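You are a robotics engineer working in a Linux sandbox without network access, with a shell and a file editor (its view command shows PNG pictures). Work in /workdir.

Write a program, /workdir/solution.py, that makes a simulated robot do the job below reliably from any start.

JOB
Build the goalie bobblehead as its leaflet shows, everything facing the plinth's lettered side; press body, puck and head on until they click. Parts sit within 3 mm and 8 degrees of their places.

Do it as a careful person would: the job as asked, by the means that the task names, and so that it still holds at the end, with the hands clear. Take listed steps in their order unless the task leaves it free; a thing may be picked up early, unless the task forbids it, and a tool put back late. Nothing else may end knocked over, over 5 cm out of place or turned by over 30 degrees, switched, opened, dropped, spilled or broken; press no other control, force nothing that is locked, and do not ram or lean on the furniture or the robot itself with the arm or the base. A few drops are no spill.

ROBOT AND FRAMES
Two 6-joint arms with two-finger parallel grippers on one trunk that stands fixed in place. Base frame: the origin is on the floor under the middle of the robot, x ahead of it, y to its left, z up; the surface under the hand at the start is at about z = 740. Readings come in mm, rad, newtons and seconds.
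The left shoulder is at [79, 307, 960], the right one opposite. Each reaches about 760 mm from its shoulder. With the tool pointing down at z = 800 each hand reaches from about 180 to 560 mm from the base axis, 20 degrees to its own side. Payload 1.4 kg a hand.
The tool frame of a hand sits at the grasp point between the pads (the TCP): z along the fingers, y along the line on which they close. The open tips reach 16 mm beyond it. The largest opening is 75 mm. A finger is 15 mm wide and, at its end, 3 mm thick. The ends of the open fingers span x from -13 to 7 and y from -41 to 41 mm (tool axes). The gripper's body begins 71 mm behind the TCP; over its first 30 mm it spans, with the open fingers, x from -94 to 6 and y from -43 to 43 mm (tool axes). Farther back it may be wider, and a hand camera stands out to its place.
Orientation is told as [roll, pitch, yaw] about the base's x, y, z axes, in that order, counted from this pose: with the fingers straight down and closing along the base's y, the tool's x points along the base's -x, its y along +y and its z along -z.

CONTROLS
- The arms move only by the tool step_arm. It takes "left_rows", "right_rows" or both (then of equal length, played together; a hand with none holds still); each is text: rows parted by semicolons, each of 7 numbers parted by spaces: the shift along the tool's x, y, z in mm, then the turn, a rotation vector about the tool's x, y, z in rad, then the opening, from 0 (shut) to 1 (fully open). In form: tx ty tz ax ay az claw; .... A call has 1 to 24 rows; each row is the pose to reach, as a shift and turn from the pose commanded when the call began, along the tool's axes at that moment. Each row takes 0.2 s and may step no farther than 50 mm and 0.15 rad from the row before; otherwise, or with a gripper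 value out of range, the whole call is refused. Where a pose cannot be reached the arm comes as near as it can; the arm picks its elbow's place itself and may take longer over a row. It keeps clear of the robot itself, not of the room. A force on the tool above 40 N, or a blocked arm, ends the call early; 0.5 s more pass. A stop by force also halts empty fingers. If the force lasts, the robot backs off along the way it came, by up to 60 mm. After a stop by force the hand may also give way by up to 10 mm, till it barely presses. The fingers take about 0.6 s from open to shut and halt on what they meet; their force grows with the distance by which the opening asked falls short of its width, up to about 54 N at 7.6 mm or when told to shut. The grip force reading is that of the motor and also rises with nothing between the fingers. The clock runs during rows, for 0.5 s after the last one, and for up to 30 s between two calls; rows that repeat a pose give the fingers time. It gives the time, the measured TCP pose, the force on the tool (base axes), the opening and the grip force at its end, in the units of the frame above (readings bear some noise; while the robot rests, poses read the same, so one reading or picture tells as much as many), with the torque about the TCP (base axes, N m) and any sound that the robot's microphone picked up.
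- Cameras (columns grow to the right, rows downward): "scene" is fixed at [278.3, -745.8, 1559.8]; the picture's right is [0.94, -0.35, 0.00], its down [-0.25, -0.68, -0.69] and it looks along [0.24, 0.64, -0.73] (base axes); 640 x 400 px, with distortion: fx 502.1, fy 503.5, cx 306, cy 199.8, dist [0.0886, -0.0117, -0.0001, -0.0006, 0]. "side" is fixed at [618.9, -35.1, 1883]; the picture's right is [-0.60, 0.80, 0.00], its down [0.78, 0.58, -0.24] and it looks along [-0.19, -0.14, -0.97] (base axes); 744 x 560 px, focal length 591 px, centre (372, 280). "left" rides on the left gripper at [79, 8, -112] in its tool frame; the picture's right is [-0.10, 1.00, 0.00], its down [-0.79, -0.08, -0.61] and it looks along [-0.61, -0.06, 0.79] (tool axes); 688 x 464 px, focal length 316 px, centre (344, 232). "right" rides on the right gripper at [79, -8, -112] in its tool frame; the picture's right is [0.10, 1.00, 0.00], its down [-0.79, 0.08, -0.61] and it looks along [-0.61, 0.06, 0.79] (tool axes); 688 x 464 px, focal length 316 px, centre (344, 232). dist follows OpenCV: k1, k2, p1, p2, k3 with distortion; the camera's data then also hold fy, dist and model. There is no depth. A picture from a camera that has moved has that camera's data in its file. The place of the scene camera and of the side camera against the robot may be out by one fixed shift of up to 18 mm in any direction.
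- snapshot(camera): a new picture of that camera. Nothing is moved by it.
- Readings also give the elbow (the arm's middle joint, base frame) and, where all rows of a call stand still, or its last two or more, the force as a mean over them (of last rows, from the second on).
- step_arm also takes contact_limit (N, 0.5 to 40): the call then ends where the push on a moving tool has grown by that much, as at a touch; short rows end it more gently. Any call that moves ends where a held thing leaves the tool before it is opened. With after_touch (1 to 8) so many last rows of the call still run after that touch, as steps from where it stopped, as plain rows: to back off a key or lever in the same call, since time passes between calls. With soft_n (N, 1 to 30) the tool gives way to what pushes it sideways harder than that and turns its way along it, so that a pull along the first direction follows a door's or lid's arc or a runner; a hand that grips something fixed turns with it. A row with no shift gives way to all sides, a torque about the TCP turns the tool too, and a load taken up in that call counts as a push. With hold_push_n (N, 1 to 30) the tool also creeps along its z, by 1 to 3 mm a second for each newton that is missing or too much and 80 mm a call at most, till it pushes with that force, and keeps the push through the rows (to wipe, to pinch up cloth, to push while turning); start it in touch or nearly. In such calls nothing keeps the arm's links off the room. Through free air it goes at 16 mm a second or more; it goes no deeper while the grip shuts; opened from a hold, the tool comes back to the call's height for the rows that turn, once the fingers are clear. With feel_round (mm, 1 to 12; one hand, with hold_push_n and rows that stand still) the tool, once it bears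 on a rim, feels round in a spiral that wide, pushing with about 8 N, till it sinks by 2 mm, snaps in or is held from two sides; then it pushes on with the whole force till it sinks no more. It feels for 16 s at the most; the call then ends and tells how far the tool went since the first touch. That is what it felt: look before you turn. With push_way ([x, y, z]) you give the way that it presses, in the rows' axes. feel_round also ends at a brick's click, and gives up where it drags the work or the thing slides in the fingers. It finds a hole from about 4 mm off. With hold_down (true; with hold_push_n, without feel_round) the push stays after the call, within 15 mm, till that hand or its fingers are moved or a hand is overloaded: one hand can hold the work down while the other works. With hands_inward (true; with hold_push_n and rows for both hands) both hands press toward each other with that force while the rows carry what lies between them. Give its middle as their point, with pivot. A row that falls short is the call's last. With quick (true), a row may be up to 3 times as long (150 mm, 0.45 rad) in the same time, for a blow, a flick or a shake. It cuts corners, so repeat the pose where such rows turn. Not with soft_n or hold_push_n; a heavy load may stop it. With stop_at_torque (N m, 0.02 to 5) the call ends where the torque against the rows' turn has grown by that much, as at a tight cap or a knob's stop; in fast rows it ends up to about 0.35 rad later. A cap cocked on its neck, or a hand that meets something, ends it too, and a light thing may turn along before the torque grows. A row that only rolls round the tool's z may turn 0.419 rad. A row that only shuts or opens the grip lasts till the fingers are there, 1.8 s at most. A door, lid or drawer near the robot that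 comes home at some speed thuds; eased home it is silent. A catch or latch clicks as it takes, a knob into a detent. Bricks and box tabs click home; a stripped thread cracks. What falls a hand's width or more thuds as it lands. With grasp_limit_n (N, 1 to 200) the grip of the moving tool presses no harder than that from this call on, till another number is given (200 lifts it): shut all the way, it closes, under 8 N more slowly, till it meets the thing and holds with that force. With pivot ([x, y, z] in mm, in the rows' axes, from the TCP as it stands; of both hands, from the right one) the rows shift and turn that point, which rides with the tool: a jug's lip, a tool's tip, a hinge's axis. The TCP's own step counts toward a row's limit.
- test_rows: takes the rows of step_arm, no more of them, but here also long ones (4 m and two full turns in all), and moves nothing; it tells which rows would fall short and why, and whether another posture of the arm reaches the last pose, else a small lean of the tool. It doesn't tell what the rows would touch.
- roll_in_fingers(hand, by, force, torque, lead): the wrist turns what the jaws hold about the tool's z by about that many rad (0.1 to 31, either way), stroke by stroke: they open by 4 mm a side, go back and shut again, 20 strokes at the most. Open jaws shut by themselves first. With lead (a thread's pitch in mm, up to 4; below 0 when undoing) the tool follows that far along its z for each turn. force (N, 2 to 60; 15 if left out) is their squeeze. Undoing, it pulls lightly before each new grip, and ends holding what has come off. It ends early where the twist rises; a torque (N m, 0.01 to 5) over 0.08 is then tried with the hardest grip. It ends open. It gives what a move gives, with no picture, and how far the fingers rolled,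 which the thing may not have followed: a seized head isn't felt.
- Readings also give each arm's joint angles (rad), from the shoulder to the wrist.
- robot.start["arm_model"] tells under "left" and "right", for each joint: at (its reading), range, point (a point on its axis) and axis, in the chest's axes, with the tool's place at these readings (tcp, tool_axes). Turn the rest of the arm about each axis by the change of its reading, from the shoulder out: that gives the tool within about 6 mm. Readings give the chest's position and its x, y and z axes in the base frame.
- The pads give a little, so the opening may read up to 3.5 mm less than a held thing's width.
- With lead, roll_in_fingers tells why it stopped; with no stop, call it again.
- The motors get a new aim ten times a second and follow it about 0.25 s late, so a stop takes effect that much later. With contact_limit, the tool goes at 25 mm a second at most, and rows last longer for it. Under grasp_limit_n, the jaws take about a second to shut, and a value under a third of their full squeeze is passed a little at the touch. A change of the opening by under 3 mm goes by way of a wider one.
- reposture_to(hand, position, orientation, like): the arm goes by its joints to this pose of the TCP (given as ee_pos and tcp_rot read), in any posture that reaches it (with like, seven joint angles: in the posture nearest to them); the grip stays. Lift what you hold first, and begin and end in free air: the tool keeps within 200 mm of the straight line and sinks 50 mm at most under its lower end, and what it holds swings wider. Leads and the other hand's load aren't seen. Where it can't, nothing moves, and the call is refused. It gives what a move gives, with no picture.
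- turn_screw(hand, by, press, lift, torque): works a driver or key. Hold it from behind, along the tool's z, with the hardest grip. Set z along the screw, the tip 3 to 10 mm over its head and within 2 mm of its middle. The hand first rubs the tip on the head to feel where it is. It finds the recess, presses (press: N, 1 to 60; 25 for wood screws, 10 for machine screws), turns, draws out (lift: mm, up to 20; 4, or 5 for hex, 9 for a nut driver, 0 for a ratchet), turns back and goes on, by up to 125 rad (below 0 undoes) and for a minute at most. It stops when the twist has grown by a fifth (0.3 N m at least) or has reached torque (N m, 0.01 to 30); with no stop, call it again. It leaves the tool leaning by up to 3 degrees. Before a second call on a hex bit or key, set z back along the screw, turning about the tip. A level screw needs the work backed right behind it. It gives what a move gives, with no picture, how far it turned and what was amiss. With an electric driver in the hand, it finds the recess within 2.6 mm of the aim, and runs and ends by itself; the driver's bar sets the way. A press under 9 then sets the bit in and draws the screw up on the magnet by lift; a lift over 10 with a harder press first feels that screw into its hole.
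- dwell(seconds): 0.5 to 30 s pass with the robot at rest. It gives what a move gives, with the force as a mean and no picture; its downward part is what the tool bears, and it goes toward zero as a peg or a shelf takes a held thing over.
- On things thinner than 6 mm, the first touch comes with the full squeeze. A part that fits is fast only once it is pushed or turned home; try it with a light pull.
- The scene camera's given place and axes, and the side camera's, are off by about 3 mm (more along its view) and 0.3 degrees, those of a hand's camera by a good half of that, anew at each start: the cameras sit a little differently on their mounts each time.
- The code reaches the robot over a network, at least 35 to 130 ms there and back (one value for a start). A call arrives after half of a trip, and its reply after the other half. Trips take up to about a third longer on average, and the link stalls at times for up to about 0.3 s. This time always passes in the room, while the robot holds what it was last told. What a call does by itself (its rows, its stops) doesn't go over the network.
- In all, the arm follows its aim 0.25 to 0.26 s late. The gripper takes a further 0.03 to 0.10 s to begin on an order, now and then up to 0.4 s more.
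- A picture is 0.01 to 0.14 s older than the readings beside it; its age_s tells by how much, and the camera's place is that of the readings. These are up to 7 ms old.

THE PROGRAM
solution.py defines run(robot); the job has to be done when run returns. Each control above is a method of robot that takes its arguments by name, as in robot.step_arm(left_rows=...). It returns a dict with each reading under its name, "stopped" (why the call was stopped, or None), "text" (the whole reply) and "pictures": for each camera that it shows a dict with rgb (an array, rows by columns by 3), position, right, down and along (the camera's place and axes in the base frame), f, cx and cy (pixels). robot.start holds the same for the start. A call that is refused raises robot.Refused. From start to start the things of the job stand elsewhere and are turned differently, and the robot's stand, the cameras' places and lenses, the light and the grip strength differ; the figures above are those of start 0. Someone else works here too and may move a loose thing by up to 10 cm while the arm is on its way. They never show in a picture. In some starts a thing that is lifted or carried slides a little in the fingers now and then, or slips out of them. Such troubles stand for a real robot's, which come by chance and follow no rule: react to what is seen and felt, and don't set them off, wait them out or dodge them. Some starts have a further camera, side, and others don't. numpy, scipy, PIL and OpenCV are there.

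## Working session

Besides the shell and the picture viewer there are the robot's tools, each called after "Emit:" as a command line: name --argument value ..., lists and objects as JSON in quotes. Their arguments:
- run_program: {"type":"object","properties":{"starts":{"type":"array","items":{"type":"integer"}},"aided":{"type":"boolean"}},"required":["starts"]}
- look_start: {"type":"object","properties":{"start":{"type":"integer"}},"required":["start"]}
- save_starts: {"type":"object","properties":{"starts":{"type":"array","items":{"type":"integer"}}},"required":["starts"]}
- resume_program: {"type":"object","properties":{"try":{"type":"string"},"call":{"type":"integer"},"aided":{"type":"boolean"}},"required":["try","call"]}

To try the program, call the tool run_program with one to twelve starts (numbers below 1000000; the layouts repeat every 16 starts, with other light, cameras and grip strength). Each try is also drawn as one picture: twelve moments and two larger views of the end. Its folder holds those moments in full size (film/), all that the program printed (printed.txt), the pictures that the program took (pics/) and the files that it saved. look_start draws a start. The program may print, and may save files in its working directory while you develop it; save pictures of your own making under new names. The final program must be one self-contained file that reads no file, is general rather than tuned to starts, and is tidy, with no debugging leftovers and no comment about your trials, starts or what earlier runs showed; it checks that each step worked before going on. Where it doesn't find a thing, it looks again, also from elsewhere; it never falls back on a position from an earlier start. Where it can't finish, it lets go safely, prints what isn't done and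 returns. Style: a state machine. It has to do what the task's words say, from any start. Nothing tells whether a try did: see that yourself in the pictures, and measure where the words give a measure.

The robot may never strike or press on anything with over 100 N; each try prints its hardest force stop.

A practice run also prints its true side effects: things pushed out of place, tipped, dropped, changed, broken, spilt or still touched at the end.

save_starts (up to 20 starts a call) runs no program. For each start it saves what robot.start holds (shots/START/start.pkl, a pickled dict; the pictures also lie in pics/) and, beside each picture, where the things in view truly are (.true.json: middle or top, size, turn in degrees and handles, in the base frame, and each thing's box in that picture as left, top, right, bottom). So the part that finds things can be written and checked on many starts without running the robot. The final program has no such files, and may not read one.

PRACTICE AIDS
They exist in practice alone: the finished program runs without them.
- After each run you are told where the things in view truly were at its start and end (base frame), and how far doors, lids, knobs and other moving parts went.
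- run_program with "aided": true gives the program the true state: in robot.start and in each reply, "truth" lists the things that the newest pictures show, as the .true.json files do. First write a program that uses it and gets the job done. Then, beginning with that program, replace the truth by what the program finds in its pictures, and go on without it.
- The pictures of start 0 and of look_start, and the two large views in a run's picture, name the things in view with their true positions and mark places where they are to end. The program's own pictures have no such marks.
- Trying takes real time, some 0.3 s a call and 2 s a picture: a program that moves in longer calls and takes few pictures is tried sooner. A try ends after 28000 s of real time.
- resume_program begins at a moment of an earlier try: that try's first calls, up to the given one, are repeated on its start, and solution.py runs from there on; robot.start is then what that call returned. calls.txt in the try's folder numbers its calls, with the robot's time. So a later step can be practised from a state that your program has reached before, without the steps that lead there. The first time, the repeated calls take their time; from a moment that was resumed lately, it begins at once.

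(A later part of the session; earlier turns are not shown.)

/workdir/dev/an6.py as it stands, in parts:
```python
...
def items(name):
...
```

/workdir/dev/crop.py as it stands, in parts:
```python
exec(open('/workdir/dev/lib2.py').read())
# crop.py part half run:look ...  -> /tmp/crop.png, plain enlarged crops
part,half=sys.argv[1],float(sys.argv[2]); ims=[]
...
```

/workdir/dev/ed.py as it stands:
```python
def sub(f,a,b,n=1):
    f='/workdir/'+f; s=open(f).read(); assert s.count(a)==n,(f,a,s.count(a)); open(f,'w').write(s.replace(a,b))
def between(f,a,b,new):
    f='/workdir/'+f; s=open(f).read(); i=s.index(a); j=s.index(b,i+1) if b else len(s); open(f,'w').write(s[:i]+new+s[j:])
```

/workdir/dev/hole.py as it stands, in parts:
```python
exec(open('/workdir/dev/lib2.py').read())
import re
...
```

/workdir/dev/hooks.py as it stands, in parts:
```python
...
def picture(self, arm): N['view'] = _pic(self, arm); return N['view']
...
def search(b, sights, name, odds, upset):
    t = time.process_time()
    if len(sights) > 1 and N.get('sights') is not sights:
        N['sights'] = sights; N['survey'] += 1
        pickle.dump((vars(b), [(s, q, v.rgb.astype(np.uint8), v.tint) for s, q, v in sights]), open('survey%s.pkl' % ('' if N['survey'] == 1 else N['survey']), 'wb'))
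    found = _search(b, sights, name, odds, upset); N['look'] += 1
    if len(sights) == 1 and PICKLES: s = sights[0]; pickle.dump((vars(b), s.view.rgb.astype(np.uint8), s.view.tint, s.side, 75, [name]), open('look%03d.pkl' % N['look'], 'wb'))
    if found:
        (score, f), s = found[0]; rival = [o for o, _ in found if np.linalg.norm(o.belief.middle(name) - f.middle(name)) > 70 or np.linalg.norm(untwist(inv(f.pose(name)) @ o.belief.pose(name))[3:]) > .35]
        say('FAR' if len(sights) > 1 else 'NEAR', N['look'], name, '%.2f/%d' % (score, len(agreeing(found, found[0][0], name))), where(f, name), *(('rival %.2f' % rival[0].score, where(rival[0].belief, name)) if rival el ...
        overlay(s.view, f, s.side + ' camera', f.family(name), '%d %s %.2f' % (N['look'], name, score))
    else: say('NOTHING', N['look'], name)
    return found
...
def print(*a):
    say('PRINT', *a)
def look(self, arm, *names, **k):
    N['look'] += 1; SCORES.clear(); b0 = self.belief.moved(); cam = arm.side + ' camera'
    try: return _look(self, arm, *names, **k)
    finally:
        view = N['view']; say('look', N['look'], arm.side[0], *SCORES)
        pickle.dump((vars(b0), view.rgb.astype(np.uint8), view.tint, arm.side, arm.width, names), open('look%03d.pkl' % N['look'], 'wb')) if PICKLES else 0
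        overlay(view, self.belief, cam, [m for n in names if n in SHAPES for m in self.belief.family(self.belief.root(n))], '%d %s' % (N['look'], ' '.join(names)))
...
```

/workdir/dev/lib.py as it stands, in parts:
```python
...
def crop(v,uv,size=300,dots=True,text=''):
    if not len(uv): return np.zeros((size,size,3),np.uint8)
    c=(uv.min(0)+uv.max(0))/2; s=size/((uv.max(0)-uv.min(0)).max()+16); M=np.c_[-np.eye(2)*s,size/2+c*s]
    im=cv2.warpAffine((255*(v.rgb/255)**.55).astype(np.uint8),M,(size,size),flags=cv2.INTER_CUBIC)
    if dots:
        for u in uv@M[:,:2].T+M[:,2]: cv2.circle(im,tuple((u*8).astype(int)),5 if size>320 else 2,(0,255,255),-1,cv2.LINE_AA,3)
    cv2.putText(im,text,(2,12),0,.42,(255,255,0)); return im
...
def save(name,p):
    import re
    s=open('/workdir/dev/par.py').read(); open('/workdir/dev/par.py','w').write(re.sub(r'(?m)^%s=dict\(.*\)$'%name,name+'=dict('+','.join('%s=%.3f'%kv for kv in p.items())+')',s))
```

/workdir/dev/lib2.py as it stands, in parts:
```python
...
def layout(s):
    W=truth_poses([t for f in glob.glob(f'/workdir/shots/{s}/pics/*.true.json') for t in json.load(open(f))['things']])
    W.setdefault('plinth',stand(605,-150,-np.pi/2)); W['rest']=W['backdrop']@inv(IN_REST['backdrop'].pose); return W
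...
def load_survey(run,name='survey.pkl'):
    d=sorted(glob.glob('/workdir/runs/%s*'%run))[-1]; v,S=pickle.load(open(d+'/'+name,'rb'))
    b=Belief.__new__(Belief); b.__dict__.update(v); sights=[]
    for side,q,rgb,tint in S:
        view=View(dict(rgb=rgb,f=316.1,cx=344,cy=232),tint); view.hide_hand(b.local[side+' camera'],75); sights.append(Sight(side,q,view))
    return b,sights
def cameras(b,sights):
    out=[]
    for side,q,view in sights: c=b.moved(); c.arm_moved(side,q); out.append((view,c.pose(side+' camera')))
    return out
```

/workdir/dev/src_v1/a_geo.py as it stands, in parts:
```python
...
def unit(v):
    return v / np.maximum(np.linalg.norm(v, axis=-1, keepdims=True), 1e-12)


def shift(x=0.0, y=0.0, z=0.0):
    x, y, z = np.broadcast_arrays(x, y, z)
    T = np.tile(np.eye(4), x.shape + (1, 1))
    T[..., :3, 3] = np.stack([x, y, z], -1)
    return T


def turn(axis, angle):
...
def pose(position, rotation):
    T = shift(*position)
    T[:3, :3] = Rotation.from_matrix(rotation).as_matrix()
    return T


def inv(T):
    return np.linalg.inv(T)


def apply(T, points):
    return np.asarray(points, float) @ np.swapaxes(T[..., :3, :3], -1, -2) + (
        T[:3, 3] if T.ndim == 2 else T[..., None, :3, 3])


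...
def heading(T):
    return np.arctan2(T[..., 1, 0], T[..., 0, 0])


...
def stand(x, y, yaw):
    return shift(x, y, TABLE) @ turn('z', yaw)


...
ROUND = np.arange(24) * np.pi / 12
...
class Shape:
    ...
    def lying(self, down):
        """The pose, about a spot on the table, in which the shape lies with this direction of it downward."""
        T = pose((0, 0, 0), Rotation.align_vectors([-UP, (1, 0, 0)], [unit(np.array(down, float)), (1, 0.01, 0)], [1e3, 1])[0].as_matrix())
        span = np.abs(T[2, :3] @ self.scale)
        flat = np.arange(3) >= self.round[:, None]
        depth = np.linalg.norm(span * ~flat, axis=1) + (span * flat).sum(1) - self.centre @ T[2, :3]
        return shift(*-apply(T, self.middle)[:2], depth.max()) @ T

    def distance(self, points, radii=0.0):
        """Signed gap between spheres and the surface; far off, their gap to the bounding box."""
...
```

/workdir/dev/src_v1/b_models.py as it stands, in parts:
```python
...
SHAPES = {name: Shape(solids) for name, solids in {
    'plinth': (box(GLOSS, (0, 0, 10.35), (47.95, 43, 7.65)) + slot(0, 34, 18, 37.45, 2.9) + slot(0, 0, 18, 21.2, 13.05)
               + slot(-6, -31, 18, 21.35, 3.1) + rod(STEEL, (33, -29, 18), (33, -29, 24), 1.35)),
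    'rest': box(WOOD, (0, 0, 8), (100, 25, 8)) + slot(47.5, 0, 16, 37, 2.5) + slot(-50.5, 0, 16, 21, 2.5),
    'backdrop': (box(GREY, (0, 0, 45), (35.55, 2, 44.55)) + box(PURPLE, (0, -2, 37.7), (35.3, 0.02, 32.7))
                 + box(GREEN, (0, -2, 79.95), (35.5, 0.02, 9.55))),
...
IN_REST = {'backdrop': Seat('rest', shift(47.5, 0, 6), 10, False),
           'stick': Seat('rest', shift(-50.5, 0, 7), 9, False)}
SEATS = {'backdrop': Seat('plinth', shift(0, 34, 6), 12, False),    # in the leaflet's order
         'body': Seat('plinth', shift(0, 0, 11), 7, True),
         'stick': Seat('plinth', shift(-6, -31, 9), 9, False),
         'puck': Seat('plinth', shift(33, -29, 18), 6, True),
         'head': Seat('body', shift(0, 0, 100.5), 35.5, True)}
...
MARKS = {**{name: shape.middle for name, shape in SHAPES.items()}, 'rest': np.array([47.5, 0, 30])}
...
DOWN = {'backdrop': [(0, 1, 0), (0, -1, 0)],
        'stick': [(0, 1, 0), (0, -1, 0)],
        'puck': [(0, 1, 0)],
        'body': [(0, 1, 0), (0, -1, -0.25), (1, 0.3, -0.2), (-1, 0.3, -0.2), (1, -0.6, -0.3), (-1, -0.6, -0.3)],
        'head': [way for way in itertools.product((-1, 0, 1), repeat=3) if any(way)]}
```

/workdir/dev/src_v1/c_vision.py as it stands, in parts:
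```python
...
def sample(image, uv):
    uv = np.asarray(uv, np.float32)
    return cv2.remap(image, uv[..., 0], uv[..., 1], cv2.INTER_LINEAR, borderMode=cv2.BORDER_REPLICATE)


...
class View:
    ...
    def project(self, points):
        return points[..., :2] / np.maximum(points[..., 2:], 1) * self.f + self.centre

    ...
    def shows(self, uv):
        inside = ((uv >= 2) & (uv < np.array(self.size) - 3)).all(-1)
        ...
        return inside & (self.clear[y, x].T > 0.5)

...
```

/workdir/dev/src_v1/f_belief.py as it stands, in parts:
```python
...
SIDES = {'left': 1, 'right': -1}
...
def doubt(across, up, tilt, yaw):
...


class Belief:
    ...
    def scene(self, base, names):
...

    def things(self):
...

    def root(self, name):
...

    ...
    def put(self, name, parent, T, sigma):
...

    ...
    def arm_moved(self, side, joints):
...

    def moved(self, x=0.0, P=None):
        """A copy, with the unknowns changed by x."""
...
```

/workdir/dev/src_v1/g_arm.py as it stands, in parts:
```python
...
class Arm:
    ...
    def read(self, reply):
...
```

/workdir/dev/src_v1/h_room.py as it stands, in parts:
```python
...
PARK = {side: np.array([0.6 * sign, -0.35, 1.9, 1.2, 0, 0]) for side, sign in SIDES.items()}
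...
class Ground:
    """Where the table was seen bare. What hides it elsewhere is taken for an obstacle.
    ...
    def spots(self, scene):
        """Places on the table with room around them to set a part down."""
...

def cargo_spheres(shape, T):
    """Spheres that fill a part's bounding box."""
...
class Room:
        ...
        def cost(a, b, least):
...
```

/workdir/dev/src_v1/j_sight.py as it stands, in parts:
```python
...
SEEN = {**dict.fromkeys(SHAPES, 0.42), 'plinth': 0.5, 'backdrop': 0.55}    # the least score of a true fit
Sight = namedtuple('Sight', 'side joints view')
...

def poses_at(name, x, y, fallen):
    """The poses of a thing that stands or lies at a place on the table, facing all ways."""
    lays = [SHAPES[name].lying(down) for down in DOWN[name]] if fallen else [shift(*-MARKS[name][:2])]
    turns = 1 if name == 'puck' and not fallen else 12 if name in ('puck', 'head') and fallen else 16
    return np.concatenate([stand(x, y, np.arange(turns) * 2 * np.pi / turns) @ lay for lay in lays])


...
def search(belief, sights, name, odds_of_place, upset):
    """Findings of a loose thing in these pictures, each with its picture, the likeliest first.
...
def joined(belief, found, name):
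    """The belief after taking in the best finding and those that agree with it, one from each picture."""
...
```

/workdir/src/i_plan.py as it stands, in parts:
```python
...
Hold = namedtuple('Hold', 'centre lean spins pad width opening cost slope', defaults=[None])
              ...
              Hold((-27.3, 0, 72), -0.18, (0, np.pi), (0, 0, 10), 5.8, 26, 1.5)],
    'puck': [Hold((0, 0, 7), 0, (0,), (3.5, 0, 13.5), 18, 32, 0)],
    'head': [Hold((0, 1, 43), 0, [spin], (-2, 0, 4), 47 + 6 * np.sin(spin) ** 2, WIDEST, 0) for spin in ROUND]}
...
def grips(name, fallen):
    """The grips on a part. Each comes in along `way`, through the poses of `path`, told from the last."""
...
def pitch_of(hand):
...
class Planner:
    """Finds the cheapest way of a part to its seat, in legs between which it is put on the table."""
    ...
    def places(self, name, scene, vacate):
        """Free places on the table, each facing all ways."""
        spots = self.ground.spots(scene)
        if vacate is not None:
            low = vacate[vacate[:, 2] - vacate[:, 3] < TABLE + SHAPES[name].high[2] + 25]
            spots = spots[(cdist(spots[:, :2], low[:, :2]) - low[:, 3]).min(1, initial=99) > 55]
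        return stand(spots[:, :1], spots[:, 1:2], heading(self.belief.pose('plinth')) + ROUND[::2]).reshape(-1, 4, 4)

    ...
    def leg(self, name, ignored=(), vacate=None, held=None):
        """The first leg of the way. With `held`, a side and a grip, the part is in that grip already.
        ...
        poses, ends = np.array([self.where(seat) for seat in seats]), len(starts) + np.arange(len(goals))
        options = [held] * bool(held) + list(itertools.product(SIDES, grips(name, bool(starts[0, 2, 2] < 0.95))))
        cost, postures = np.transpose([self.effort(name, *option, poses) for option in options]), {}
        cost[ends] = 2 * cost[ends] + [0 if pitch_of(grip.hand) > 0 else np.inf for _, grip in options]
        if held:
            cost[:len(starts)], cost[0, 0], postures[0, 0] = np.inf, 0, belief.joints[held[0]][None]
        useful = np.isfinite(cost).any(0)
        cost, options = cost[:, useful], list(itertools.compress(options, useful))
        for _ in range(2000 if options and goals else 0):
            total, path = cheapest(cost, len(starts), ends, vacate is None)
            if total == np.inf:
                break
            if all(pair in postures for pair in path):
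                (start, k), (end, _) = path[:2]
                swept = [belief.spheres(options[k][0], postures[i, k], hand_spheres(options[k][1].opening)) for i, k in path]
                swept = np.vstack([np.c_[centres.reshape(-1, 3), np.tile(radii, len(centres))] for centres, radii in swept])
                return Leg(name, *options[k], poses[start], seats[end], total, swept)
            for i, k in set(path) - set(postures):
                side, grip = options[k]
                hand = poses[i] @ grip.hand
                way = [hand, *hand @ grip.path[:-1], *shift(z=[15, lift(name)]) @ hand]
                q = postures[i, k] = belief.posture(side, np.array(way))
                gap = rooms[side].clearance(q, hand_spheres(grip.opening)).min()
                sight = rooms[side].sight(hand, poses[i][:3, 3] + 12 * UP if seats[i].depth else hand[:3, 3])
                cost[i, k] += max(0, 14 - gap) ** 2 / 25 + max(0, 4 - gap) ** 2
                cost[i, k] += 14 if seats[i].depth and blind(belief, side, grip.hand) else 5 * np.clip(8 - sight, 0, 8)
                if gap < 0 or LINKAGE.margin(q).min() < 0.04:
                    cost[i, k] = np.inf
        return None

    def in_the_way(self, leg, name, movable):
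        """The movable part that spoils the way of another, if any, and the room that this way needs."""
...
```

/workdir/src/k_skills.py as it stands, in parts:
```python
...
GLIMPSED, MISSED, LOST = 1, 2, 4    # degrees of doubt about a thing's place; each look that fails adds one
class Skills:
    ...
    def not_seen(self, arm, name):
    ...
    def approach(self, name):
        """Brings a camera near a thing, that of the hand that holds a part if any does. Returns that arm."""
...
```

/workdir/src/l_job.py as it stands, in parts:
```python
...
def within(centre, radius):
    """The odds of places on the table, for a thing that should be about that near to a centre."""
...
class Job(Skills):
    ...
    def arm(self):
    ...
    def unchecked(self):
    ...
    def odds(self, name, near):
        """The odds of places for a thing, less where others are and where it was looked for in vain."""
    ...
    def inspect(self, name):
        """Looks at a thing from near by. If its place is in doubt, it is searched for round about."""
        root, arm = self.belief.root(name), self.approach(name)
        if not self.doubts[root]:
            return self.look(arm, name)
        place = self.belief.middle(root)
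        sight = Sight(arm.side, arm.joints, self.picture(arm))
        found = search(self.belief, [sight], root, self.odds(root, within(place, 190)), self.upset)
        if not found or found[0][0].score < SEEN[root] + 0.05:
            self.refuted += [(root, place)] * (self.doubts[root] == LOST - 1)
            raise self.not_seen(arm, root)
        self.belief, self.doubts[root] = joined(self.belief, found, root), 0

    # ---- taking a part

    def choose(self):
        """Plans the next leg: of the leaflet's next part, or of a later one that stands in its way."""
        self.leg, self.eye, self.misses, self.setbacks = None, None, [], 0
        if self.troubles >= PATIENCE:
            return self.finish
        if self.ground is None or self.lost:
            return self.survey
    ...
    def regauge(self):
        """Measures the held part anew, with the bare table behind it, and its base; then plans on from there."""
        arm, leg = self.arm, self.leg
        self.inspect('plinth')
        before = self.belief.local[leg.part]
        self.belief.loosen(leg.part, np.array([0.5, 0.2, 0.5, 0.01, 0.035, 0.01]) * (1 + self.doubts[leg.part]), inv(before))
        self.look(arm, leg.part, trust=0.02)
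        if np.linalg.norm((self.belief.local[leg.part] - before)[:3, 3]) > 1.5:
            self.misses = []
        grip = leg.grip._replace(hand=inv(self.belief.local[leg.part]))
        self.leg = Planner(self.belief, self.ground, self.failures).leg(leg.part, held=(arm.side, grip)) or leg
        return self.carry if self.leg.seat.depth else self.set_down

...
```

```bash
cd /workdir && python3 - <<'EOF'
exec(open('dev/ed.py').read())
sub('src/j_sight.py',"def poses_at(",'''def right_way_up(belief, view, camera):
    """The belief with the puck turned over, if the face that shows says so: the underside has the pin's hole."""
    T = belief.pose('puck', camera)
    facing = unit(inv(T)[:3, 3])[2]

    def ring(radius, x=0, y=0):
        points = apply(T @ shift(x, y, SHAPES['puck'].high[2] * (facing > 0)), radius * turn('z', ROUND)[:, :3, 0])
        return sample(view.rgb, view.project(points[None])).mean(-1) + 5

    middle = min(ring(0.7, x, y).mean() for x, y in itertools.product((-1, 0, 1), repeat=2)) / np.percentile(ring(5), 25)
    if facing > 0.2 and middle < 0.6 or facing < -0.2 and middle > 0.9:
        belief, over = belief.moved(), shift(*2 * MARKS['puck']) @ turn('x', np.pi)
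        belief.put('puck', belief.parent['puck'], belief.local['puck'] @ over, doubt(1, 1, 0.03, 0))
    return belief


def poses_at(''')
between('src/l_job.py',"        root, arm = self.belief.root(name), self.approach(name)","    # ---- taking a part",'''        root, arm = self.belief.root(name), self.approach(name)
        view = self.search_near(arm, root) if self.doubts[root] else self.look(arm, name)
        if name == 'puck':
            self.belief = right_way_up(self.belief, view, arm.side + ' camera')

    def search_near(self, arm, name):
        place, sight = self.belief.middle(name), Sight(arm.side, arm.joints, self.picture(arm))
        found = search(self.belief, [sight], name, self.odds(name, within(place, 190)), self.upset)
        if not found or found[0][0].score < SEEN[name] + 0.05:
            self.refuted += [(name, place)] * (self.doubts[name] == LOST - 1)
            raise self.not_seen(arm, name)
        self.belief, self.doubts[name] = joined(self.belief, found, name), 0
        return sight.view

''')
sub('src/l_job.py',"""        self.look(arm, leg.part, trust=0.02)
""","""        view = self.look(arm, leg.part, trust=0.02)
        if leg.part == 'puck':
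            self.belief = right_way_up(self.belief, view, arm.side + ' camera')
""")
EOF
cat > dev/fall.py <<'EOF'
exec(open('/workdir/dev/lib2.py').read())
# fall.py run part,part n : plans for parts that lie about
run,parts,count=sys.argv[1],sys.argv[2].split(','),int(sys.argv[3]); verbose=len(sys.argv)>4
b0,sights=load_survey(run); s=int(run.split('start')[1])%16; W=layout(s); rng=np.random.default_rng(1)
if s==0: W['plinth']=stand(605,-100,-np.pi/2)
for n,T in W.items(): b0.put(n,'world',T,doubt(1,1,.01,.01))
g=Ground(b0,cameras(b0,sights))
for k in SIDES: b0.arm_moved(k,PARK[k])
for n in parts:
    downs=DOWN[n]+[(0,0,1)]*(n=='puck')
    if n=='head': downs=[(0,0,1),(0,1,0),(0,-1,-.5),(1,0,-.5),(0,1,-.6),(1,1,1)]
    for down in downs:
        res=[]; t0=time.time()
        for trial in range(count):
            b=b0.moved(); todo=list(SEATS)
            while todo[0]!=n: m=todo.pop(0); b.put(m,SEATS[m].base,SEATS[m].pose,doubt(1,1,.01,.01))
            others=b.scene('world',[m for m in b.things() if m!=n])
            while True:
                p=W[n][:3,3]+rng.random()*(W['plinth']-W[n])[:3,3]+rng.normal(size=3)*[40,40,0]; T=stand(*p[:2],rng.uniform(-3.14,3.14))@SHAPES[n].lying(down)
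                c=cargo_spheres(SHAPES[n],T)
                if min(sh.distance(apply(inv(U),c[:,:3]),c[:,3]).min() for sh,U in others)>5: break
            b.put(n,'world',T,doubt(1,1,.01,.01)); out=[]
            for _ in range(7):
                P=Planner(b,g,[]); leg=P.leg(n); blk,sw=P.in_the_way(leg,n,[m for m in todo[1:] if m not in IN_REST])
                if blk: leg=P.leg(blk,vacate=sw) or leg
                if not leg: out.append('FAIL(%.0f,%.0f,y%.0f)'%(*b.middle(n)[:2],np.degrees(heading(b.pose(n))))); break
                H=leg.grip.hand; out.append('%s%s z%.0f p%.2f c%.0f'%(leg.part[:4]+' ' if leg.part!=n else '',leg.side[0],H[2,3],pitch_of(H),leg.cost) if verbose else leg.part[0])
                if leg.seat.depth: break
                T=leg.seat.pose
                if leg.part in IN_REST and T[2,2]>.9: T=T@inv(SHAPES[n].lying((0,.2,-1)))@shift(y=45)@SHAPES[n].lying((0,1,0)); out[-1]+='T'
                b.put(leg.part,'world',T,doubt(1,1,.01,.01))
            res.append(('>' if verbose else '').join(out))
        print(n,down,'%.0fs'%(time.time()-t0),' | '.join(res),flush=True)
EOF
timeout 280 python3 dev/fall.py 025_start42 backdrop,stick,puck 4 v & timeout 280 python3 dev/fall.py 025_start42 body,head 4 > /tmp/f2.txt; wait; cat /tmp/f2.txt
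```

```text
backdrop (0, 1, 0) 56s r z50 p1.55 c67>r z71 p1.10 c34 | r z81 p-1.55 c70>r z71 p1.10 c34 | r z83 p-1.40 c79>r z71 p1.10 c34 | r z45 p1.85 c88>r z71 p1.10 c34
body (0, 1, 0) 57s bb | bb | bb | bb
body (0, -1, -0.25) 34s bbb | bbb | bb | bb
body (1, 0.3, -0.2) 28s bbb | bb | bb | bb
body (-1, 0.3, -0.2) 38s FAIL(495,-105,y-175) | FAIL(609,-47,y109) | bbb | bbb
body (1, -0.6, -0.3) 27s bb | bb | bb | bb
body (-1, -0.6, -0.3) 50s bb | bbb | bb | bb
```

```bash
cd /workdir && cat > /tmp/prof.py <<'EOF'
import sys; sys.argv=['x','025_start42','','0']
src=open('/workdir/dev/fall.py').read(); exec(src[:src.index('for n in parts')])
import cProfile,pstats
n='backdrop'; b=b0.moved(); b.put(n,'world',stand(520,-330,1.0)@SHAPES[n].lying((0,-1,0)),doubt(1,1,.01,.01))
t=time.time(); print(len(grips(n,True)),time.time()-t,len(g.spots(b.scene('world',b.things()))))
_c=cheapest; K=[0]
def cheapest(cost,*a):
    K[0]+=1
    if K[0]==1: print(cost.shape,np.isfinite(cost).mean())
    if K[0]>150: raise SystemExit
    r=_c(cost,*a); K[0]%30 or print(r); return r
pr=cProfile.Profile(); pr.enable()
try: leg=Planner(b,g,[]).leg(n); print(leg and leg.cost)
except SystemExit: pass
pr.disable(); print(K); pstats.Stats(pr).sort_stats('cumtime').print_stats(9)
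EOF
timeout 250 python3 /tmp/prof.py 2>&1 | cut -c1-200 | grep -v '^$'
```

```text
732 0.617790699005127 41
(1009, 488) 0.18390225673853353
(np.float64(46.40180705832394), [(np.int64(0), np.int64(291)), (np.int64(507), np.int64(291)), (np.int64(507), np.int64(285)), (np.int64(284), np.int64(285))])
(np.float64(46.69181885904862), [(np.int64(0), np.int64(291)), (np.int64(606), np.int64(291)), (np.int64(606), np.int64(285)), (np.int64(356), np.int64(285))])
(np.float64(47.0356012865646), [(np.int64(0), np.int64(291)), (np.int64(816), np.int64(291)), (np.int64(816), np.int64(285)), (np.int64(272), np.int64(285))])
(np.float64(47.75320293084831), [(np.int64(0), np.int64(291)), (np.int64(734), np.int64(291)), (np.int64(734), np.int64(338)), (np.int64(117), np.int64(338))])
(np.float64(48.97621046691452), [(np.int64(0), np.int64(292)), (np.int64(760), np.int64(292)), (np.int64(760), np.int64(338)), (np.int64(284), np.int64(338))])
[151]
         2771489 function calls (2770417 primitive calls) in 3.938 seconds
   Ordered by: cumulative time
   List reduced from 226 to 9 due to restriction <9>
   ncalls  tottime  percall  cumtime  percall filename:lineno(function)
        1    0.032    0.032    3.938    3.938 /workdir/src/i_plan.py:134(leg)
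     1464    0.566    0.000    2.002    0.001 /workdir/src/i_plan.py:125(effort)
     1922    0.042    0.000    1.499    0.001 /workdir/src/f_belief.py:73(posture)
     2382    0.093    0.000    1.388    0.001 /workdir/src/e_kin.py:80(sag)
      458    0.043    0.000    1.036    0.002 /workdir/src/h_room.py:88(clearance)
     2842    0.175    0.000    0.789    0.000 /workdir/src/e_kin.py:41(frames)
     5960    0.226    0.000    0.437    0.000 /workdir/src/a_geo.py:202(distance)
```

```bash
cd /workdir && python3 - <<'EOF'
exec(open('dev/ed.py').read())
sub('src/i_plan.py',"""        for _ in range(2000 if options and goals else 0):
            total, path = cheapest(cost, len(starts), ends, vacate is None)
""","""        unchecked = np.ones_like(cost)
        for tries in range(2000 if options and goals else 0):    # the room is checked only for chains that promise most
            total, path = cheapest(cost + unchecked * max(0, tries - 40) / 25, len(starts), ends, vacate is None)
""")
sub('src/i_plan.py',"""                    cost[i, k] = np.inf
        return None""","""                    cost[i, k] = np.inf
            unchecked[tuple(zip(*path))] = 0
        return None""")
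sub('dev/fall.py',"if not leg: out.append(","if not leg: pickle.dump((vars(b),vars(g),n),open('/workdir/runs/%s/plan%02d.pkl'%(run,90+trial),'wb')); out.append(")
EOF
timeout 400 python3 dev/fall.py 025_start42 backdrop,stick,puck 4 v & timeout 400 python3 dev/fall.py 025_start41 head,body 4 > /tmp/f2.txt; wait; cat /tmp/f2.txt
```

```text
backdrop (0, 1, 0) 29s r z50 p1.55 c67>r z71 p1.10 c34 | r z81 p-1.55 c70>r z71 p1.10 c34 | r z83 p-1.40 c79>r z71 p1.10 c34 | r z45 p1.85 c88>r z71 p1.10 c34
backdrop (0, -1, 0) 163s r z50 p1.55 c66>r z86 p1.10 c34T>l z71 p1.10 c46 | r z50 p1.55 c69>r z86 p1.10 c34T>l z71 p1.10 c46 | r z46 p-1.85 c73>l z86 p1.10 c34T>r z71 p1.10 c34 | r z50 p1.55 c68>r z86 p1.10 c34T>l z71 p1.10 c46
stick (0, 1, 0) 20s r z55 p-1.55 c56>l z60 p1.10 c29 | r z34 p1.55 c59>l z60 p1.10 c29 | r z53 p-1.70 c57>l z60 p1.10 c29 | r z73 p-1.55 c58>l z60 p1.10 c29
stick (0, -1, 0) 81s r z53 p-1.70 c71>l z78 p1.10 c43T>r z60 p1.10 c30 | r z54 p1.55 c69>r z78 p1.10 c43T>l z60 p1.10 c31 | r z54 p1.55 c74>r z78 p1.10 c43T>l z60 p1.10 c31 | r z55 p-1.55 c70>l z78 p1.10 c43T>r z60 p1.10 c30
puck (0, 1, 0) 13s l z11 p1.55 c63>r z17 p1.00 c43 | l z7 p1.85 c62>r z17 p1.00 c43 | r z5 p2.00 c58>r z17 p1.00 c43 | head r z46 p0.40 c24>r z17 p1.00 c43
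puck (0, 0, 1) 4s FAIL(340,-138,y71) | FAIL(362,-147,y5) | FAIL(346,-171,y-110) | FAIL(329,-163,y68)
```

```bash
cd /workdir && cat > /tmp/prof.py <<'EOF'
import sys; n,down=sys.argv[1],eval(sys.argv[2]); sys.argv=['x','025_start41','','0']
src=open('/workdir/dev/fall.py').read(); exec(src[:src.index('for n in parts')])
b=b0.moved(); todo=list(SEATS)
while todo[0]!=n: m=todo.pop(0); b.put(m,SEATS[m].base,SEATS[m].pose,doubt(1,1,.01,.01))
b.put(n,'world',stand(420,-280,1.0)@SHAPES[n].lying(down),doubt(1,1,.01,.01))
t=time.time(); print(len(grips(n,True)),time.time()-t,len(g.spots(b.scene('world',b.things()))))
_c=cheapest; K=[0]
def cheapest(cost,*a):
    K[0]+=1
    if K[0]==1: print(cost.shape,np.isfinite(cost).mean(),time.time()-t)
    if K[0]>600: raise SystemExit
    r=_c(cost,*a); K[0]%100 or print(K,'%.0f %.0f'%(time.time()-t,r[0]),np.array(r[1]).tolist()); return r
leg=Planner(b,g,[]).leg(n); print(K,leg and leg.cost,time.time()-t)
EOF
timeout 200 python3 /tmp/prof.py head 0,0,1 2>&1 | cut -c1-200 & timeout 200 python3 /tmp/prof.py backdrop 0,-1,0 > /tmp/f2.txt 2>&1; wait; cat /tmp/f2.txt
```

```text
Traceback (most recent call last):
  File "/tmp/prof.py", line 4, in <module>
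    while todo[0]!=n: m=todo.pop(0); b.put(m,SEATS[m].base,SEATS[m].pose,doubt(1,1,.01,.01))
          ~~~~^^^
IndexError: list index out of range
Traceback (most recent call last):
  File "/tmp/prof.py", line 4, in <module>
    while todo[0]!=n: m=todo.pop(0); b.put(m,SEATS[m].base,SEATS[m].pose,doubt(1,1,.01,.01))
          ~~~~^^^
IndexError: list index out of range
```

```bash
cd /workdir && sed -i "s/^b=b0.moved(); todo/n=NAME; b=b0.moved(); todo/; s/^import sys; n,down/import sys; NAME,down/" /tmp/prof.py; timeout 200 python3 /tmp/prof.py head 0,0,1 2>&1 | cut -c1-200 & timeout 200 python3 /tmp/prof.py backdrop 0,-1,0 > /tmp/f2.txt 2>&1; wait; cat /tmp/f2.txt
```

```text
915 7.2996766567230225 69
(3062, 1137) 0.11022394408837126 22.06262707710266
[100] 33 54 [[0, 859], [2784, 859], [2784, 603], [1, 603]]
[200] 41 62 [[0, 859], [2716, 859], [2716, 1101], [1, 1101]]
[300] 52 71 [[0, 859], [2134, 859], [2134, 604], [1, 604]]
[400] 61 76 [[0, 859], [2170, 859], [2170, 603], [1, 603]]
[489] 79.86042672652356 68.84598803520203
732 0.6909830570220947 48
(1225, 488) 0.17369688859150217 6.460407257080078
[100] 9 58 [[0, 399], [652, 399], [652, 338], [201, 338]]
[200] 11 66 [[0, 398], [655, 398], [655, 338], [201, 338]]
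[300] 14 81 [[0, 399], [666, 399], [666, 339], [392, 339]]
[400] 17 87 [[0, 399], [666, 399], [666, 339], [440, 339]]
[500] 19 81 [[0, 399], [1059, 399], [1059, 394], [201, 394]]
[600] 21 99 [[0, 398], [1163, 398], [1163, 394], [201, 394]]
```

```bash
cd /workdir && python3 - <<'EOF'
exec(open('dev/ed.py').read())
sub('src/i_plan.py',"""        return stand(spots[:, :1], spots[:, 1:2], heading""","""        if self.belief.pose(name)[2, 2] < 0.95:    # a fallen part has many more grips to be weighed
            spots = spots[::1 + len(spots) // 30]
        return stand(spots[:, :1], spots[:, 1:2], heading""")
sub('src/i_plan.py',"""    'puck': [Hold((0, 0, 7), 0, (0,), (3.5, 0, 13.5), 18, 32, 0)],""","""    'puck': [Hold((0, 0, 7), 0, (0,), (3.5, 0, 13.5), 18, 32, 0),
             Hold((0, 0, 4), 0, (0,), (2.5, 0, 14.5), 18, 32, 5)],""")
EOF
timeout 300 python3 dev/fall.py 025_start42 puck 3 v; sed -i "s/^DROP_PARTS = .*/DROP_PARTS = ['backdrop']; DROP_KINDS = ('lift', 'carry'); STOP_AFTER = 'backdrop'/" dev/drop.py; sed -i 's/^CAP = .*/CAP = [330]/' dev/hooks.py; ./build.sh hooks drop
```

```text
puck (0, 1, 0) 6s l z-1 p2.45 c61>r z17 p1.00 c43 | l z1 p2.30 c63>r z17 p1.00 c43 | FAIL(376,-210,y122)
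puck (0, 0, 1) 1s FAIL(335,-120,y-10) | FAIL(376,-157,y167) | FAIL(316,-178,y82)
2246 solution.py
```

Emit:
run_program --starts '[2,9,13,4]'

```text
start 2: the program ran to its end; ended at 604 s after 221 calls; force stops 0; side effects: none; picture: runs/027_start2/film.png
truly, at the start (base frame, mm): backdrop board middle [605.0, 37.0, 791.0], turned -14.0 degrees; goalie stick middle [505.0, 62.0, 787.0], turned -14.0 degrees; goalie body middle [559.0, 223.0, 786.0], turned 125.0 degrees; tiny puck middle [411.0, 109.0, 745.0], turned -36.0 degrees; polar bear head middle [322.0, 147.0, 772.0], turned 175.0 degrees; bobblehead plinth middle [428.0, 216.0, 752.0], turned -45.0 degrees; neck spring middle [555.0, 220.0, 855.0], turned to -0.0 degrees (shut 0.0, open 10.0); battery cover middle [255.0, 467.0, 758.0], turned -45.0 degrees; blue battery middle [182.0, 518.0, 765.0], turned -45.0 degrees; goalie bobblehead leaflet middle [596.0, 447.0, 873.0], turned -59.0 degrees; slotted rest middle [559.0, 49.0, 748.0], turned -14.0 degrees; small cherry jar middle [309.0, -429.0, 773.0], turned -135.0 degrees; thumb nut middle [138.0, 562.0, 747.0], turned -45.0 degrees
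truly, at the end (base frame, mm): backdrop board middle [419.0, 202.0, 803.0], turned -42.0 degrees; goalie stick middle [504.0, 62.0, 787.0], turned -14.0 degrees; goalie body middle [559.0, 223.0, 786.0], turned 125.0 degrees; tiny puck middle [411.0, 109.0, 745.0], turned -36.0 degrees; polar bear head middle [442.0, -81.0, 772.0], turned 45.0 degrees; mini ginger ale can middle [238.0, -500.0, 784.0], turned -135.0 degrees; small cherry jar middle [309.0, -429.0, 773.0], turned -135.0 degrees; battery cover middle [255.0, 467.0, 758.0], turned -46.0 degrees; yellow button cap middle [184.0, 424.0, 749.0], turned -45.0 degrees; blue battery middle [183.0, 520.0, 765.0], turned -47.0 degrees; blue battery middle [136.0, 472.0, 765.0], turned -45.0 degrees; small juice box middle [302.0, -564.0, 782.0], turned -135.0 degrees; small sage tin middle [373.0, -493.0, 768.0], turned -135.0 degrees; thumb nut middle [138.0, 562.0, 747.0], turned -45.0 degrees; thumb nut middle [92.0, 516.0, 747.0], turned -45.0 degrees; chilling stone box middle [394.0, -585.0, 758.0], turned -135.0 degrees
truly, parts that move: neck spring turns from 0 (shut) to 10 (open) degrees: -0 at the start, -0 to -0 on the way, -0 at the end

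start 9: the program ran to its end; ended at 442 s after 157 calls; force stops 0; side effects: none; picture: runs/027_start9/film.png
truly, at the start (base frame, mm): backdrop board middle [546.0, -523.0, 791.0], turned -99.0 degrees; goalie stick middle [562.0, -421.0, 787.0], turned -99.0 degrees; goalie body middle [397.0, -146.0, 786.0], turned -17.0 degrees; tiny puck middle [521.0, -30.0, 745.0], turned -20.0 degrees; polar bear head middle [391.0, -328.0, 772.0], turned 30.0 degrees; neck spring middle [399.0, -141.0, 855.0], turned to -0.0 degrees (shut 0.0, open 10.0); slotted rest middle [553.0, -476.0, 748.0], turned -99.0 degrees; small cherry jar middle [15.0, -522.0, 773.0], turned 180.0 degrees; bobblehead plinth middle [555.0, -150.0, 752.0], turned -90.0 degrees; yellow button cap middle [530.0, 170.0, 749.0], turned -90.0 degrees; blue battery middle [530.0, 238.0, 765.0], turned -90.0 degrees; battery cover middle [610.0, 150.0, 758.0], turned -90.0 degrees
truly, at the end (base frame, mm): backdrop board middle [506.0, -517.0, 754.0], turned -99.0 degrees; goalie stick middle [561.0, -421.0, 787.0], turned -99.0 degrees; goalie body middle [397.0, -146.0, 786.0], turned -17.0 degrees; tiny puck middle [521.0, -30.0, 745.0], turned -20.0 degrees; polar bear head middle [391.0, -328.0, 772.0], turned 30.0 degrees; small cherry jar middle [15.0, -522.0, 773.0], turned 180.0 degrees; neck spring middle [399.0, -141.0, 855.0], turned to -0.0 degrees (shut 0.0, open 10.0); thumb nut middle [530.0, 300.0, 747.0], turned -90.0 degrees; slotted rest middle [553.0, -475.0, 748.0], turned -99.0 degrees; goal light base middle [570.0, 487.0, 769.0], turned -90.0 degrees; blue battery middle [530.0, 238.0, 765.0], turned -90.0 degrees
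truly, parts that move: neck spring turns from 0 (shut) to 10 (open) degrees: -0 at the start, -0 to -0 on the way, -0 at the end

start 13: the program ran to its end; ended at 998 s after 325 calls; force stops 0; side effects: gl cover tipped; gl cover was pushed out of place; picture: runs/027_start13/film.png
truly, at the start (base frame, mm): backdrop board middle [518.0, -525.0, 791.0], turned -96.0 degrees; goalie stick middle [529.0, -422.0, 787.0], turned -96.0 degrees; goalie body middle [383.0, -164.0, 786.0], turned -35.0 degrees; tiny puck middle [521.0, 1.0, 745.0], turned 157.0 degrees; polar bear head middle [437.0, -358.0, 772.0], turned 107.0 degrees; neck spring middle [386.0, -160.0, 855.0], turned to -0.0 degrees (shut 0.0, open 10.0); small cherry jar middle [-35.0, -572.0, 773.0], turned 180.0 degrees; small sage tin middle [-35.0, -662.0, 768.0], turned 180.0 degrees; yellow button cap middle [480.0, 120.0, 749.0], turned -90.0 degrees; blue battery middle [480.0, 188.0, 765.0], turned -90.0 degrees; mini ginger ale can middle [-135.0, -572.0, 784.0], turned 180.0 degrees; bobblehead plinth middle [505.0, -200.0, 752.0], turned -90.0 degrees; battery cover middle [560.0, 100.0, 758.0], turned -90.0 degrees; blue battery middle [545.0, 188.0, 765.0], turned -90.0 degrees; thumb nut middle [480.0, 250.0, 747.0], turned -90.0 degrees; thumb nut middle [545.0, 250.0, 747.0], turned -90.0 degrees
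truly, at the end (base frame, mm): backdrop board middle [579.0, -534.0, 751.0], turned -100.0 degrees; goalie stick middle [529.0, -422.0, 787.0], turned -96.0 degrees; goalie body middle [409.0, -522.0, 786.0], turned -120.0 degrees; tiny puck middle [521.0, 1.0, 745.0], turned 157.0 degrees; polar bear head middle [437.0, -358.0, 772.0], turned 107.0 degrees; neck spring middle [414.0, -525.0, 855.0], turned to -0.1 degrees (shut 0.0, open 10.0); goal light base middle [520.0, 437.0, 769.0], turned -90.0 degrees; small cherry jar middle [-35.0, -572.0, 773.0], turned 180.0 degrees; thumb nut middle [480.0, 250.0, 747.0], turned -90.0 degrees; slotted rest middle [523.0, -477.0, 748.0], turned -96.0 degrees; blue battery middle [469.0, 183.0, 765.0], turned -92.0 degrees; bulb rest middle [485.0, 635.0, 749.0], turned -90.0 degrees; small sage tin middle [-35.0, -662.0, 768.0], turned 180.0 degrees
truly, parts that move: neck spring turns from 0 (shut) to 10 (open) degrees: -0 at the start, -0.1 to 0.1 on the way, -0.1 at the end

start 4: the program ran to its end; ended at 189 s after 77 calls; force stops 0; side effects: none; picture: runs/027_start4/film.png
truly, at the start (base frame, mm): backdrop board middle [489.0, -525.0, 791.0], turned -58.0 degrees; goalie stick middle [434.0, -438.0, 787.0], turned -58.0 degrees; goalie body middle [484.0, -336.0, 786.0], turned 41.0 degrees; tiny puck middle [529.0, -82.0, 745.0], turned -40.0 degrees; polar bear head middle [325.0, -126.0, 772.0], turned -31.0 degrees; neck spring middle [481.0, -332.0, 855.0], turned to -0.0 degrees (shut 0.0, open 10.0); thumb nut middle [480.0, 250.0, 747.0], turned -90.0 degrees; blue battery middle [480.0, 188.0, 765.0], turned -90.0 degrees; goal light base middle [520.0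, 437.0, 769.0], turned -90.0 degrees; thumb nut middle [545.0, 250.0, 747.0], turned -90.0 degrees; slotted rest middle [464.0, -485.0, 748.0], turned -58.0 degrees; blue battery middle [545.0, 188.0, 765.0], turned -90.0 degrees; yellow button cap middle [480.0, 120.0, 749.0], turned -90.0 degrees; bobblehead plinth middle [505.0, -200.0, 752.0], turned -90.0 degrees; small cherry jar middle [-35.0, -572.0, 773.0], turned 180.0 degrees; bulb rest middle [485.0, 635.0, 749.0], turned -90.0 degrees
truly, at the end (base frame, mm): backdrop board middle [539.0, -200.0, 791.0], turned -90.0 degrees; goalie stick middle [425.0, -430.0, 787.0], turned -60.0 degrees; goalie body middle [484.0, -336.0, 786.0], turned 41.0 degrees; tiny puck middle [529.0, -82.0, 745.0], turned -40.0 degrees; polar bear head middle [325.0, -126.0, 772.0], turned -31.0 degrees; neck spring middle [481.0, -332.0, 855.0], turned to -0.0 degrees (shut 0.0, open 10.0); slotted rest middle [452.0, -477.0, 748.0], turned -60.0 degrees; goal light base middle [520.0, 437.0, 769.0], turned -90.0 degrees; small cherry jar middle [-35.0, -572.0, 773.0], turned 180.0 degrees; thumb nut middle [480.0, 250.0, 747.0], turned -90.0 degrees; blue battery middle [480.0, 188.0, 765.0], turned -90.0 degrees; bobblehead plinth middle [505.0, -200.0, 752.0], turned -90.0 degrees
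truly, parts that move: neck spring turns from 0 (shut) to 10 (open) degrees: -0 at the start, -0 to -0 on the way, -0 at the end
```

```bash
cd /workdir; cat > ev.sh <<'EOF'
#!/bin/bash
# ev.sh run [chars]: the events from the first drop on
cd /workdir; d=$(ls -d runs/$1* | tail -1); echo "## $d"; sed -n '/DROPPED\|left the tool/,$p' $d/log.txt | grep -E "== (reach|release|regauge|abandon|let_go|finish)|PRINT|TEXT|AMISS|Error|NOTHING|FAR|NEAR|plan" | grep -v "heard: snap$\|misses \[\]\|not done" | sed -E 's/  */ /g; s/\[ /[/g; s/ \]/]/g; s/== (reach|release) t=[0-9/]* //; s/ t=[0-9/]*//; s/; the commanded.*//; s/PRINT //; s/backdrop/bd/g; s/ where it should be//; s/the (right|left) arm was stopped: //; s/([0-9]\.[0-9])[0-9]([] ])/\1\2/g; s/ [0-9]+s$//' | cut -c1-140 | tr '\n' '|' | cut -c1-${2:-1800}; echo
EOF
chmod +x ev.sh; for s in 2 9 13 4; do ./ev.sh 027_start$s; done; grep -h "steer\|look" runs/027_start9/log.txt | sed 's/  */ /g' | head -6 | cut -c1-150
```

```text
## runs/027_start2
[81] carry: DROPPED bd (carry)|[98] FAR 20 bd 0.93/1 (260,548,740) y-30 d[0.1 -0.9 -0.2] rival 0.8 (248,482,742) y45 d[0.1 -0.9 -0.]|[101] NEAR 21 bd 0.76/1 (249,494,743) y60 d[0.2 -0.9 0.2] rival 0.6 (242,505,739) y-32 d[0.3 -0.8 -0.4]|[101] plan 6 bd None|[101] plan 7 bd None|[101] choose: no grip brings the bd to its place|[118] plan 8 bd None|[118] plan 9 bd None|[118] choose: no grip brings the bd to its place|[136] plan 10 bd None|[136] plan 11 bd None|[136] choose: no grip brings the bd to its place|[154] plan 12 bd None|[154] plan 13 bd None|[154] choose: no grip brings the bd to its place|[171] choose: the bd is not seen|[174] NEAR 26 bd 0.73/1 (241,502,742) y-135 d[0.0 -1. 0.] rival 0.6 (232,501,742) y60 d[0.4 -0.8 0.3]|[174] plan 14 bd 39|[174] plan 15 bd 38|[174] left bd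 to world (374,-52 up1.0) z86 p1.1 c39|[197] reach: the bd is not between the fingers|[201] NEAR 30 bd 0.68/1 (241,527,731) y-133 d[-0.2 -0.9 -0.0] rival 0.6 (241,516,740) y-33 d[0.2 -0.8 -0.3]|[201] plan 16 bd None|[201] plan 17 bd None|[201] choose: no grip brings the bd to its place|[219] plan 18 bd None|[219] plan 19 bd None|[219] choose: no grip brings the bd to its place|[219] == finish |

## runs/027_start9
[45] grasp: DROPPED bd (lift)|[61] FAR 12 bd 0.87/2 (673,189,739) y-75 d[0.1 -0.9 -0.3] rival 0.8 (579,-183,742) y-90 d[0. -1. -0.]|[65] NEAR 13 bd 0.71/1 (685,169,737) y-86 d[0.0 -0.9 -0.2] rival 0.7 (684,159,739) y2 d[0.1 -0.9 0.0]|[65] plan 3 bd None|[65] plan 4 bd None|[65] choose: no grip brings the bd to its place|[83] plan 5 bd None|[83] plan 6 bd None|[83] choose: no grip brings the bd to its place|[101] plan 7 bd None|[101] plan 8 bd None|[101] choose: no grip brings the bd to its place|[119] plan 9 bd None|[119] plan 10 bd None|[119] choose: no grip brings the bd to its place|[137] plan 11 bd None|[137] plan 12 bd None|[137] choose: no grip brings the bd to its place|[155] plan 13 bd None|[155] plan 14 bd None|[155] choose: no grip brings the bd to its place|[155] == finish |

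## runs/027_start13
[44] grasp: DROPPED bd (lift)|[60] FAR 11 bd 0.87/2 (608,154,740) y-73 d[0.2 -0.9 -0.3] rival 0.8 (605,-519,743) y-99 d[-0.0 0.9 0.1]|[63] NEAR 12 bd 0.65/1 (592,156,746) y-169 d[-0.0 -0.9 -0.1] rival 0.6 (598,159,744) y10 d[0.0 -0.9 0.1]|[63] plan 3 bd 27|[63] plan 4 bd 27|[63] left bd to world (388,-326 up1.0) z73 p1.0 c27|[68] reach: the bd is not seen|[72] NEAR 14 bd 0.68/2 (570,66,745) y-176 d[0.0 -1. -0.0] rival 0.5 (707,284,737) y-167 d[-0.4 -0.9 -0.1]|[72] plan 5 bd 26|[72] plan 6 bd 26|[72] left bd to world (388,-326 up1.0) z73 p1.0 c26|[96] grasp: the bd is not in the fingers as it should be|[101] NEAR 19 bd 0.69/2 (564,94,745) y-173 d[0.1 -0.9 -0.0] rival 0.5 (567,107,742) y173 d[0.1 -0.9 0.2]|[101] plan 7 bd 29|[101] plan 8 bd 29|[101] left bd to world (388,-326 up1.0) z88 p1.0 c29|[114] reach: the bd is not between the fingers|[118] NEAR 23 bd 0.62/2 (550,101,755) y-179 d[-0.0 -0.9 0.1] rival 0.6 (562,102,740) y8 d[-0.1 -0.9 0.0]|[118] plan 9 bd 26|[118] plan 10 bd 26|[118] left bd to world (647,-25 up1.0) z86 p1.1 c26|[131] reach: the bd is not between the fingers|[135] NEAR 27 bd 0.72/1 (559,88,743) y8 d[-0.0 -1. 0.0] rival 0.6 (546,102,758) y-178 d[-0.0 -0.9 0.1]|[135] plan 11 bd 91|[135] plan 12 bd 87|[137] NEAR 28 body 0.72/2 (382,-159,808) y-33 d rival 0.4 (461,-155,776) y66 d[0.9 0.2 -0.3]|[137] right body to world (440,-520 up1.0) z70 p0.5 c24|[164] plan 14 bd 61|[164] plan 15 bd 61|[164] left bd to world (336,78 up-0.0) z50 p1.5 c61|[169] reach: the left hand cannot reach its goal|[172] NEAR 36 bd 0.63/1 (580,105,744) y-5 d[0.2 -0.9 -0.1] rival 0.5 (563,109,749) y1 d[-0.1 -0.9 -0.0]|[172] plan 16 bd None|[172] plan 17 bd None|[172] choose: no grip brings the bd to its place|[188] plan 18 bd None|[188] plan 19 bd None|[188] choose: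 no grip brings th

## runs/027_start4
[46] grasp: DROPPED bd (lift)|[46] == regauge w=70.7|[50] plan 3 bd 12|[76] == finish w=75.2|[77] bd: put on, but not measured|

[24] look 8 r rest 0.71 [-0.1 0.6 1.3 0.1 -0.1 -0.1] backdrop 0.83 [ 0.1 -0.1 0. -0. -0. -0. ]
[26] look 9 r rest 0.73 [-0.2 0.2 0.6 -0. 0.1 0.1] backdrop 0.83 [ 0. -0.1 0. -0. -0. -0. ]
[38] look 10 r rest 0.62 [-1.4 -1. -0.8 0.3 0.4 -0.9] backdrop 0.82 [ 0.5 0.9 1.7 4.9 -0.4 0.7]
[41] look 11 r rest 0.62 [-0.4 0.8 -0.8 0.1 0.4 -0.1] backdrop 0.73 [ 0. 0.1 0.1 0.4 -0. 0.1]
[83] look 14 l backdrop 0.71 [12.6 1.6 3.3 2.7 -3.3 1.6]
[101] look 15 l backdrop 0.59 [ 21.7 -0.7 -1.2 -4.3 -10.9 4.4]
```

```bash
cd /workdir && cat > dev/spot.py <<'EOF'
exec(open('/workdir/dev/lib2.py').read())
# spot.py run:survey:x:y ... -> the two nearest survey views of a place
ims=[]
for a in sys.argv[1:]:
    run,sv,x,y=a.split(':'); b,sights=load_survey(run,'survey%s.pkl'%sv); opts=[]
    for view,cam in cameras(b,sights):
        c=apply(inv(cam),np.array([float(x),float(y),750.])); uv=view.project(c)
        if view.shows(uv[None])[0]: opts.append((c[2],uv,view))
    for z,uv,view in (sorted(opts,key=lambda o:o[0])*2)[:2]:
        s=300/(240*view.f/z); im=cv2.warpAffine((255*(view.rgb/255)**.6).astype(np.uint8),np.c_[-np.eye(2)*s,150+uv*s],(300,300),flags=cv2.INTER_CUBIC); cv2.putText(im,a[4:],(2,14),0,.45,(255,255,0)); ims.append(im)
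while len(ims)%4 and len(ims)>4: ims.append(0*ims[0])
Image.fromarray(np.vstack([np.hstack(ims[i:i+4]) for i in range(0,len(ims),4)])).save('/tmp/crop.png')
EOF
python3 dev/spot.py 027_start9:2:506:-517 027_start13:2:579:-534 027_start2:2:419:202 027_start9:2:610:150
```

```text
(no output)
```

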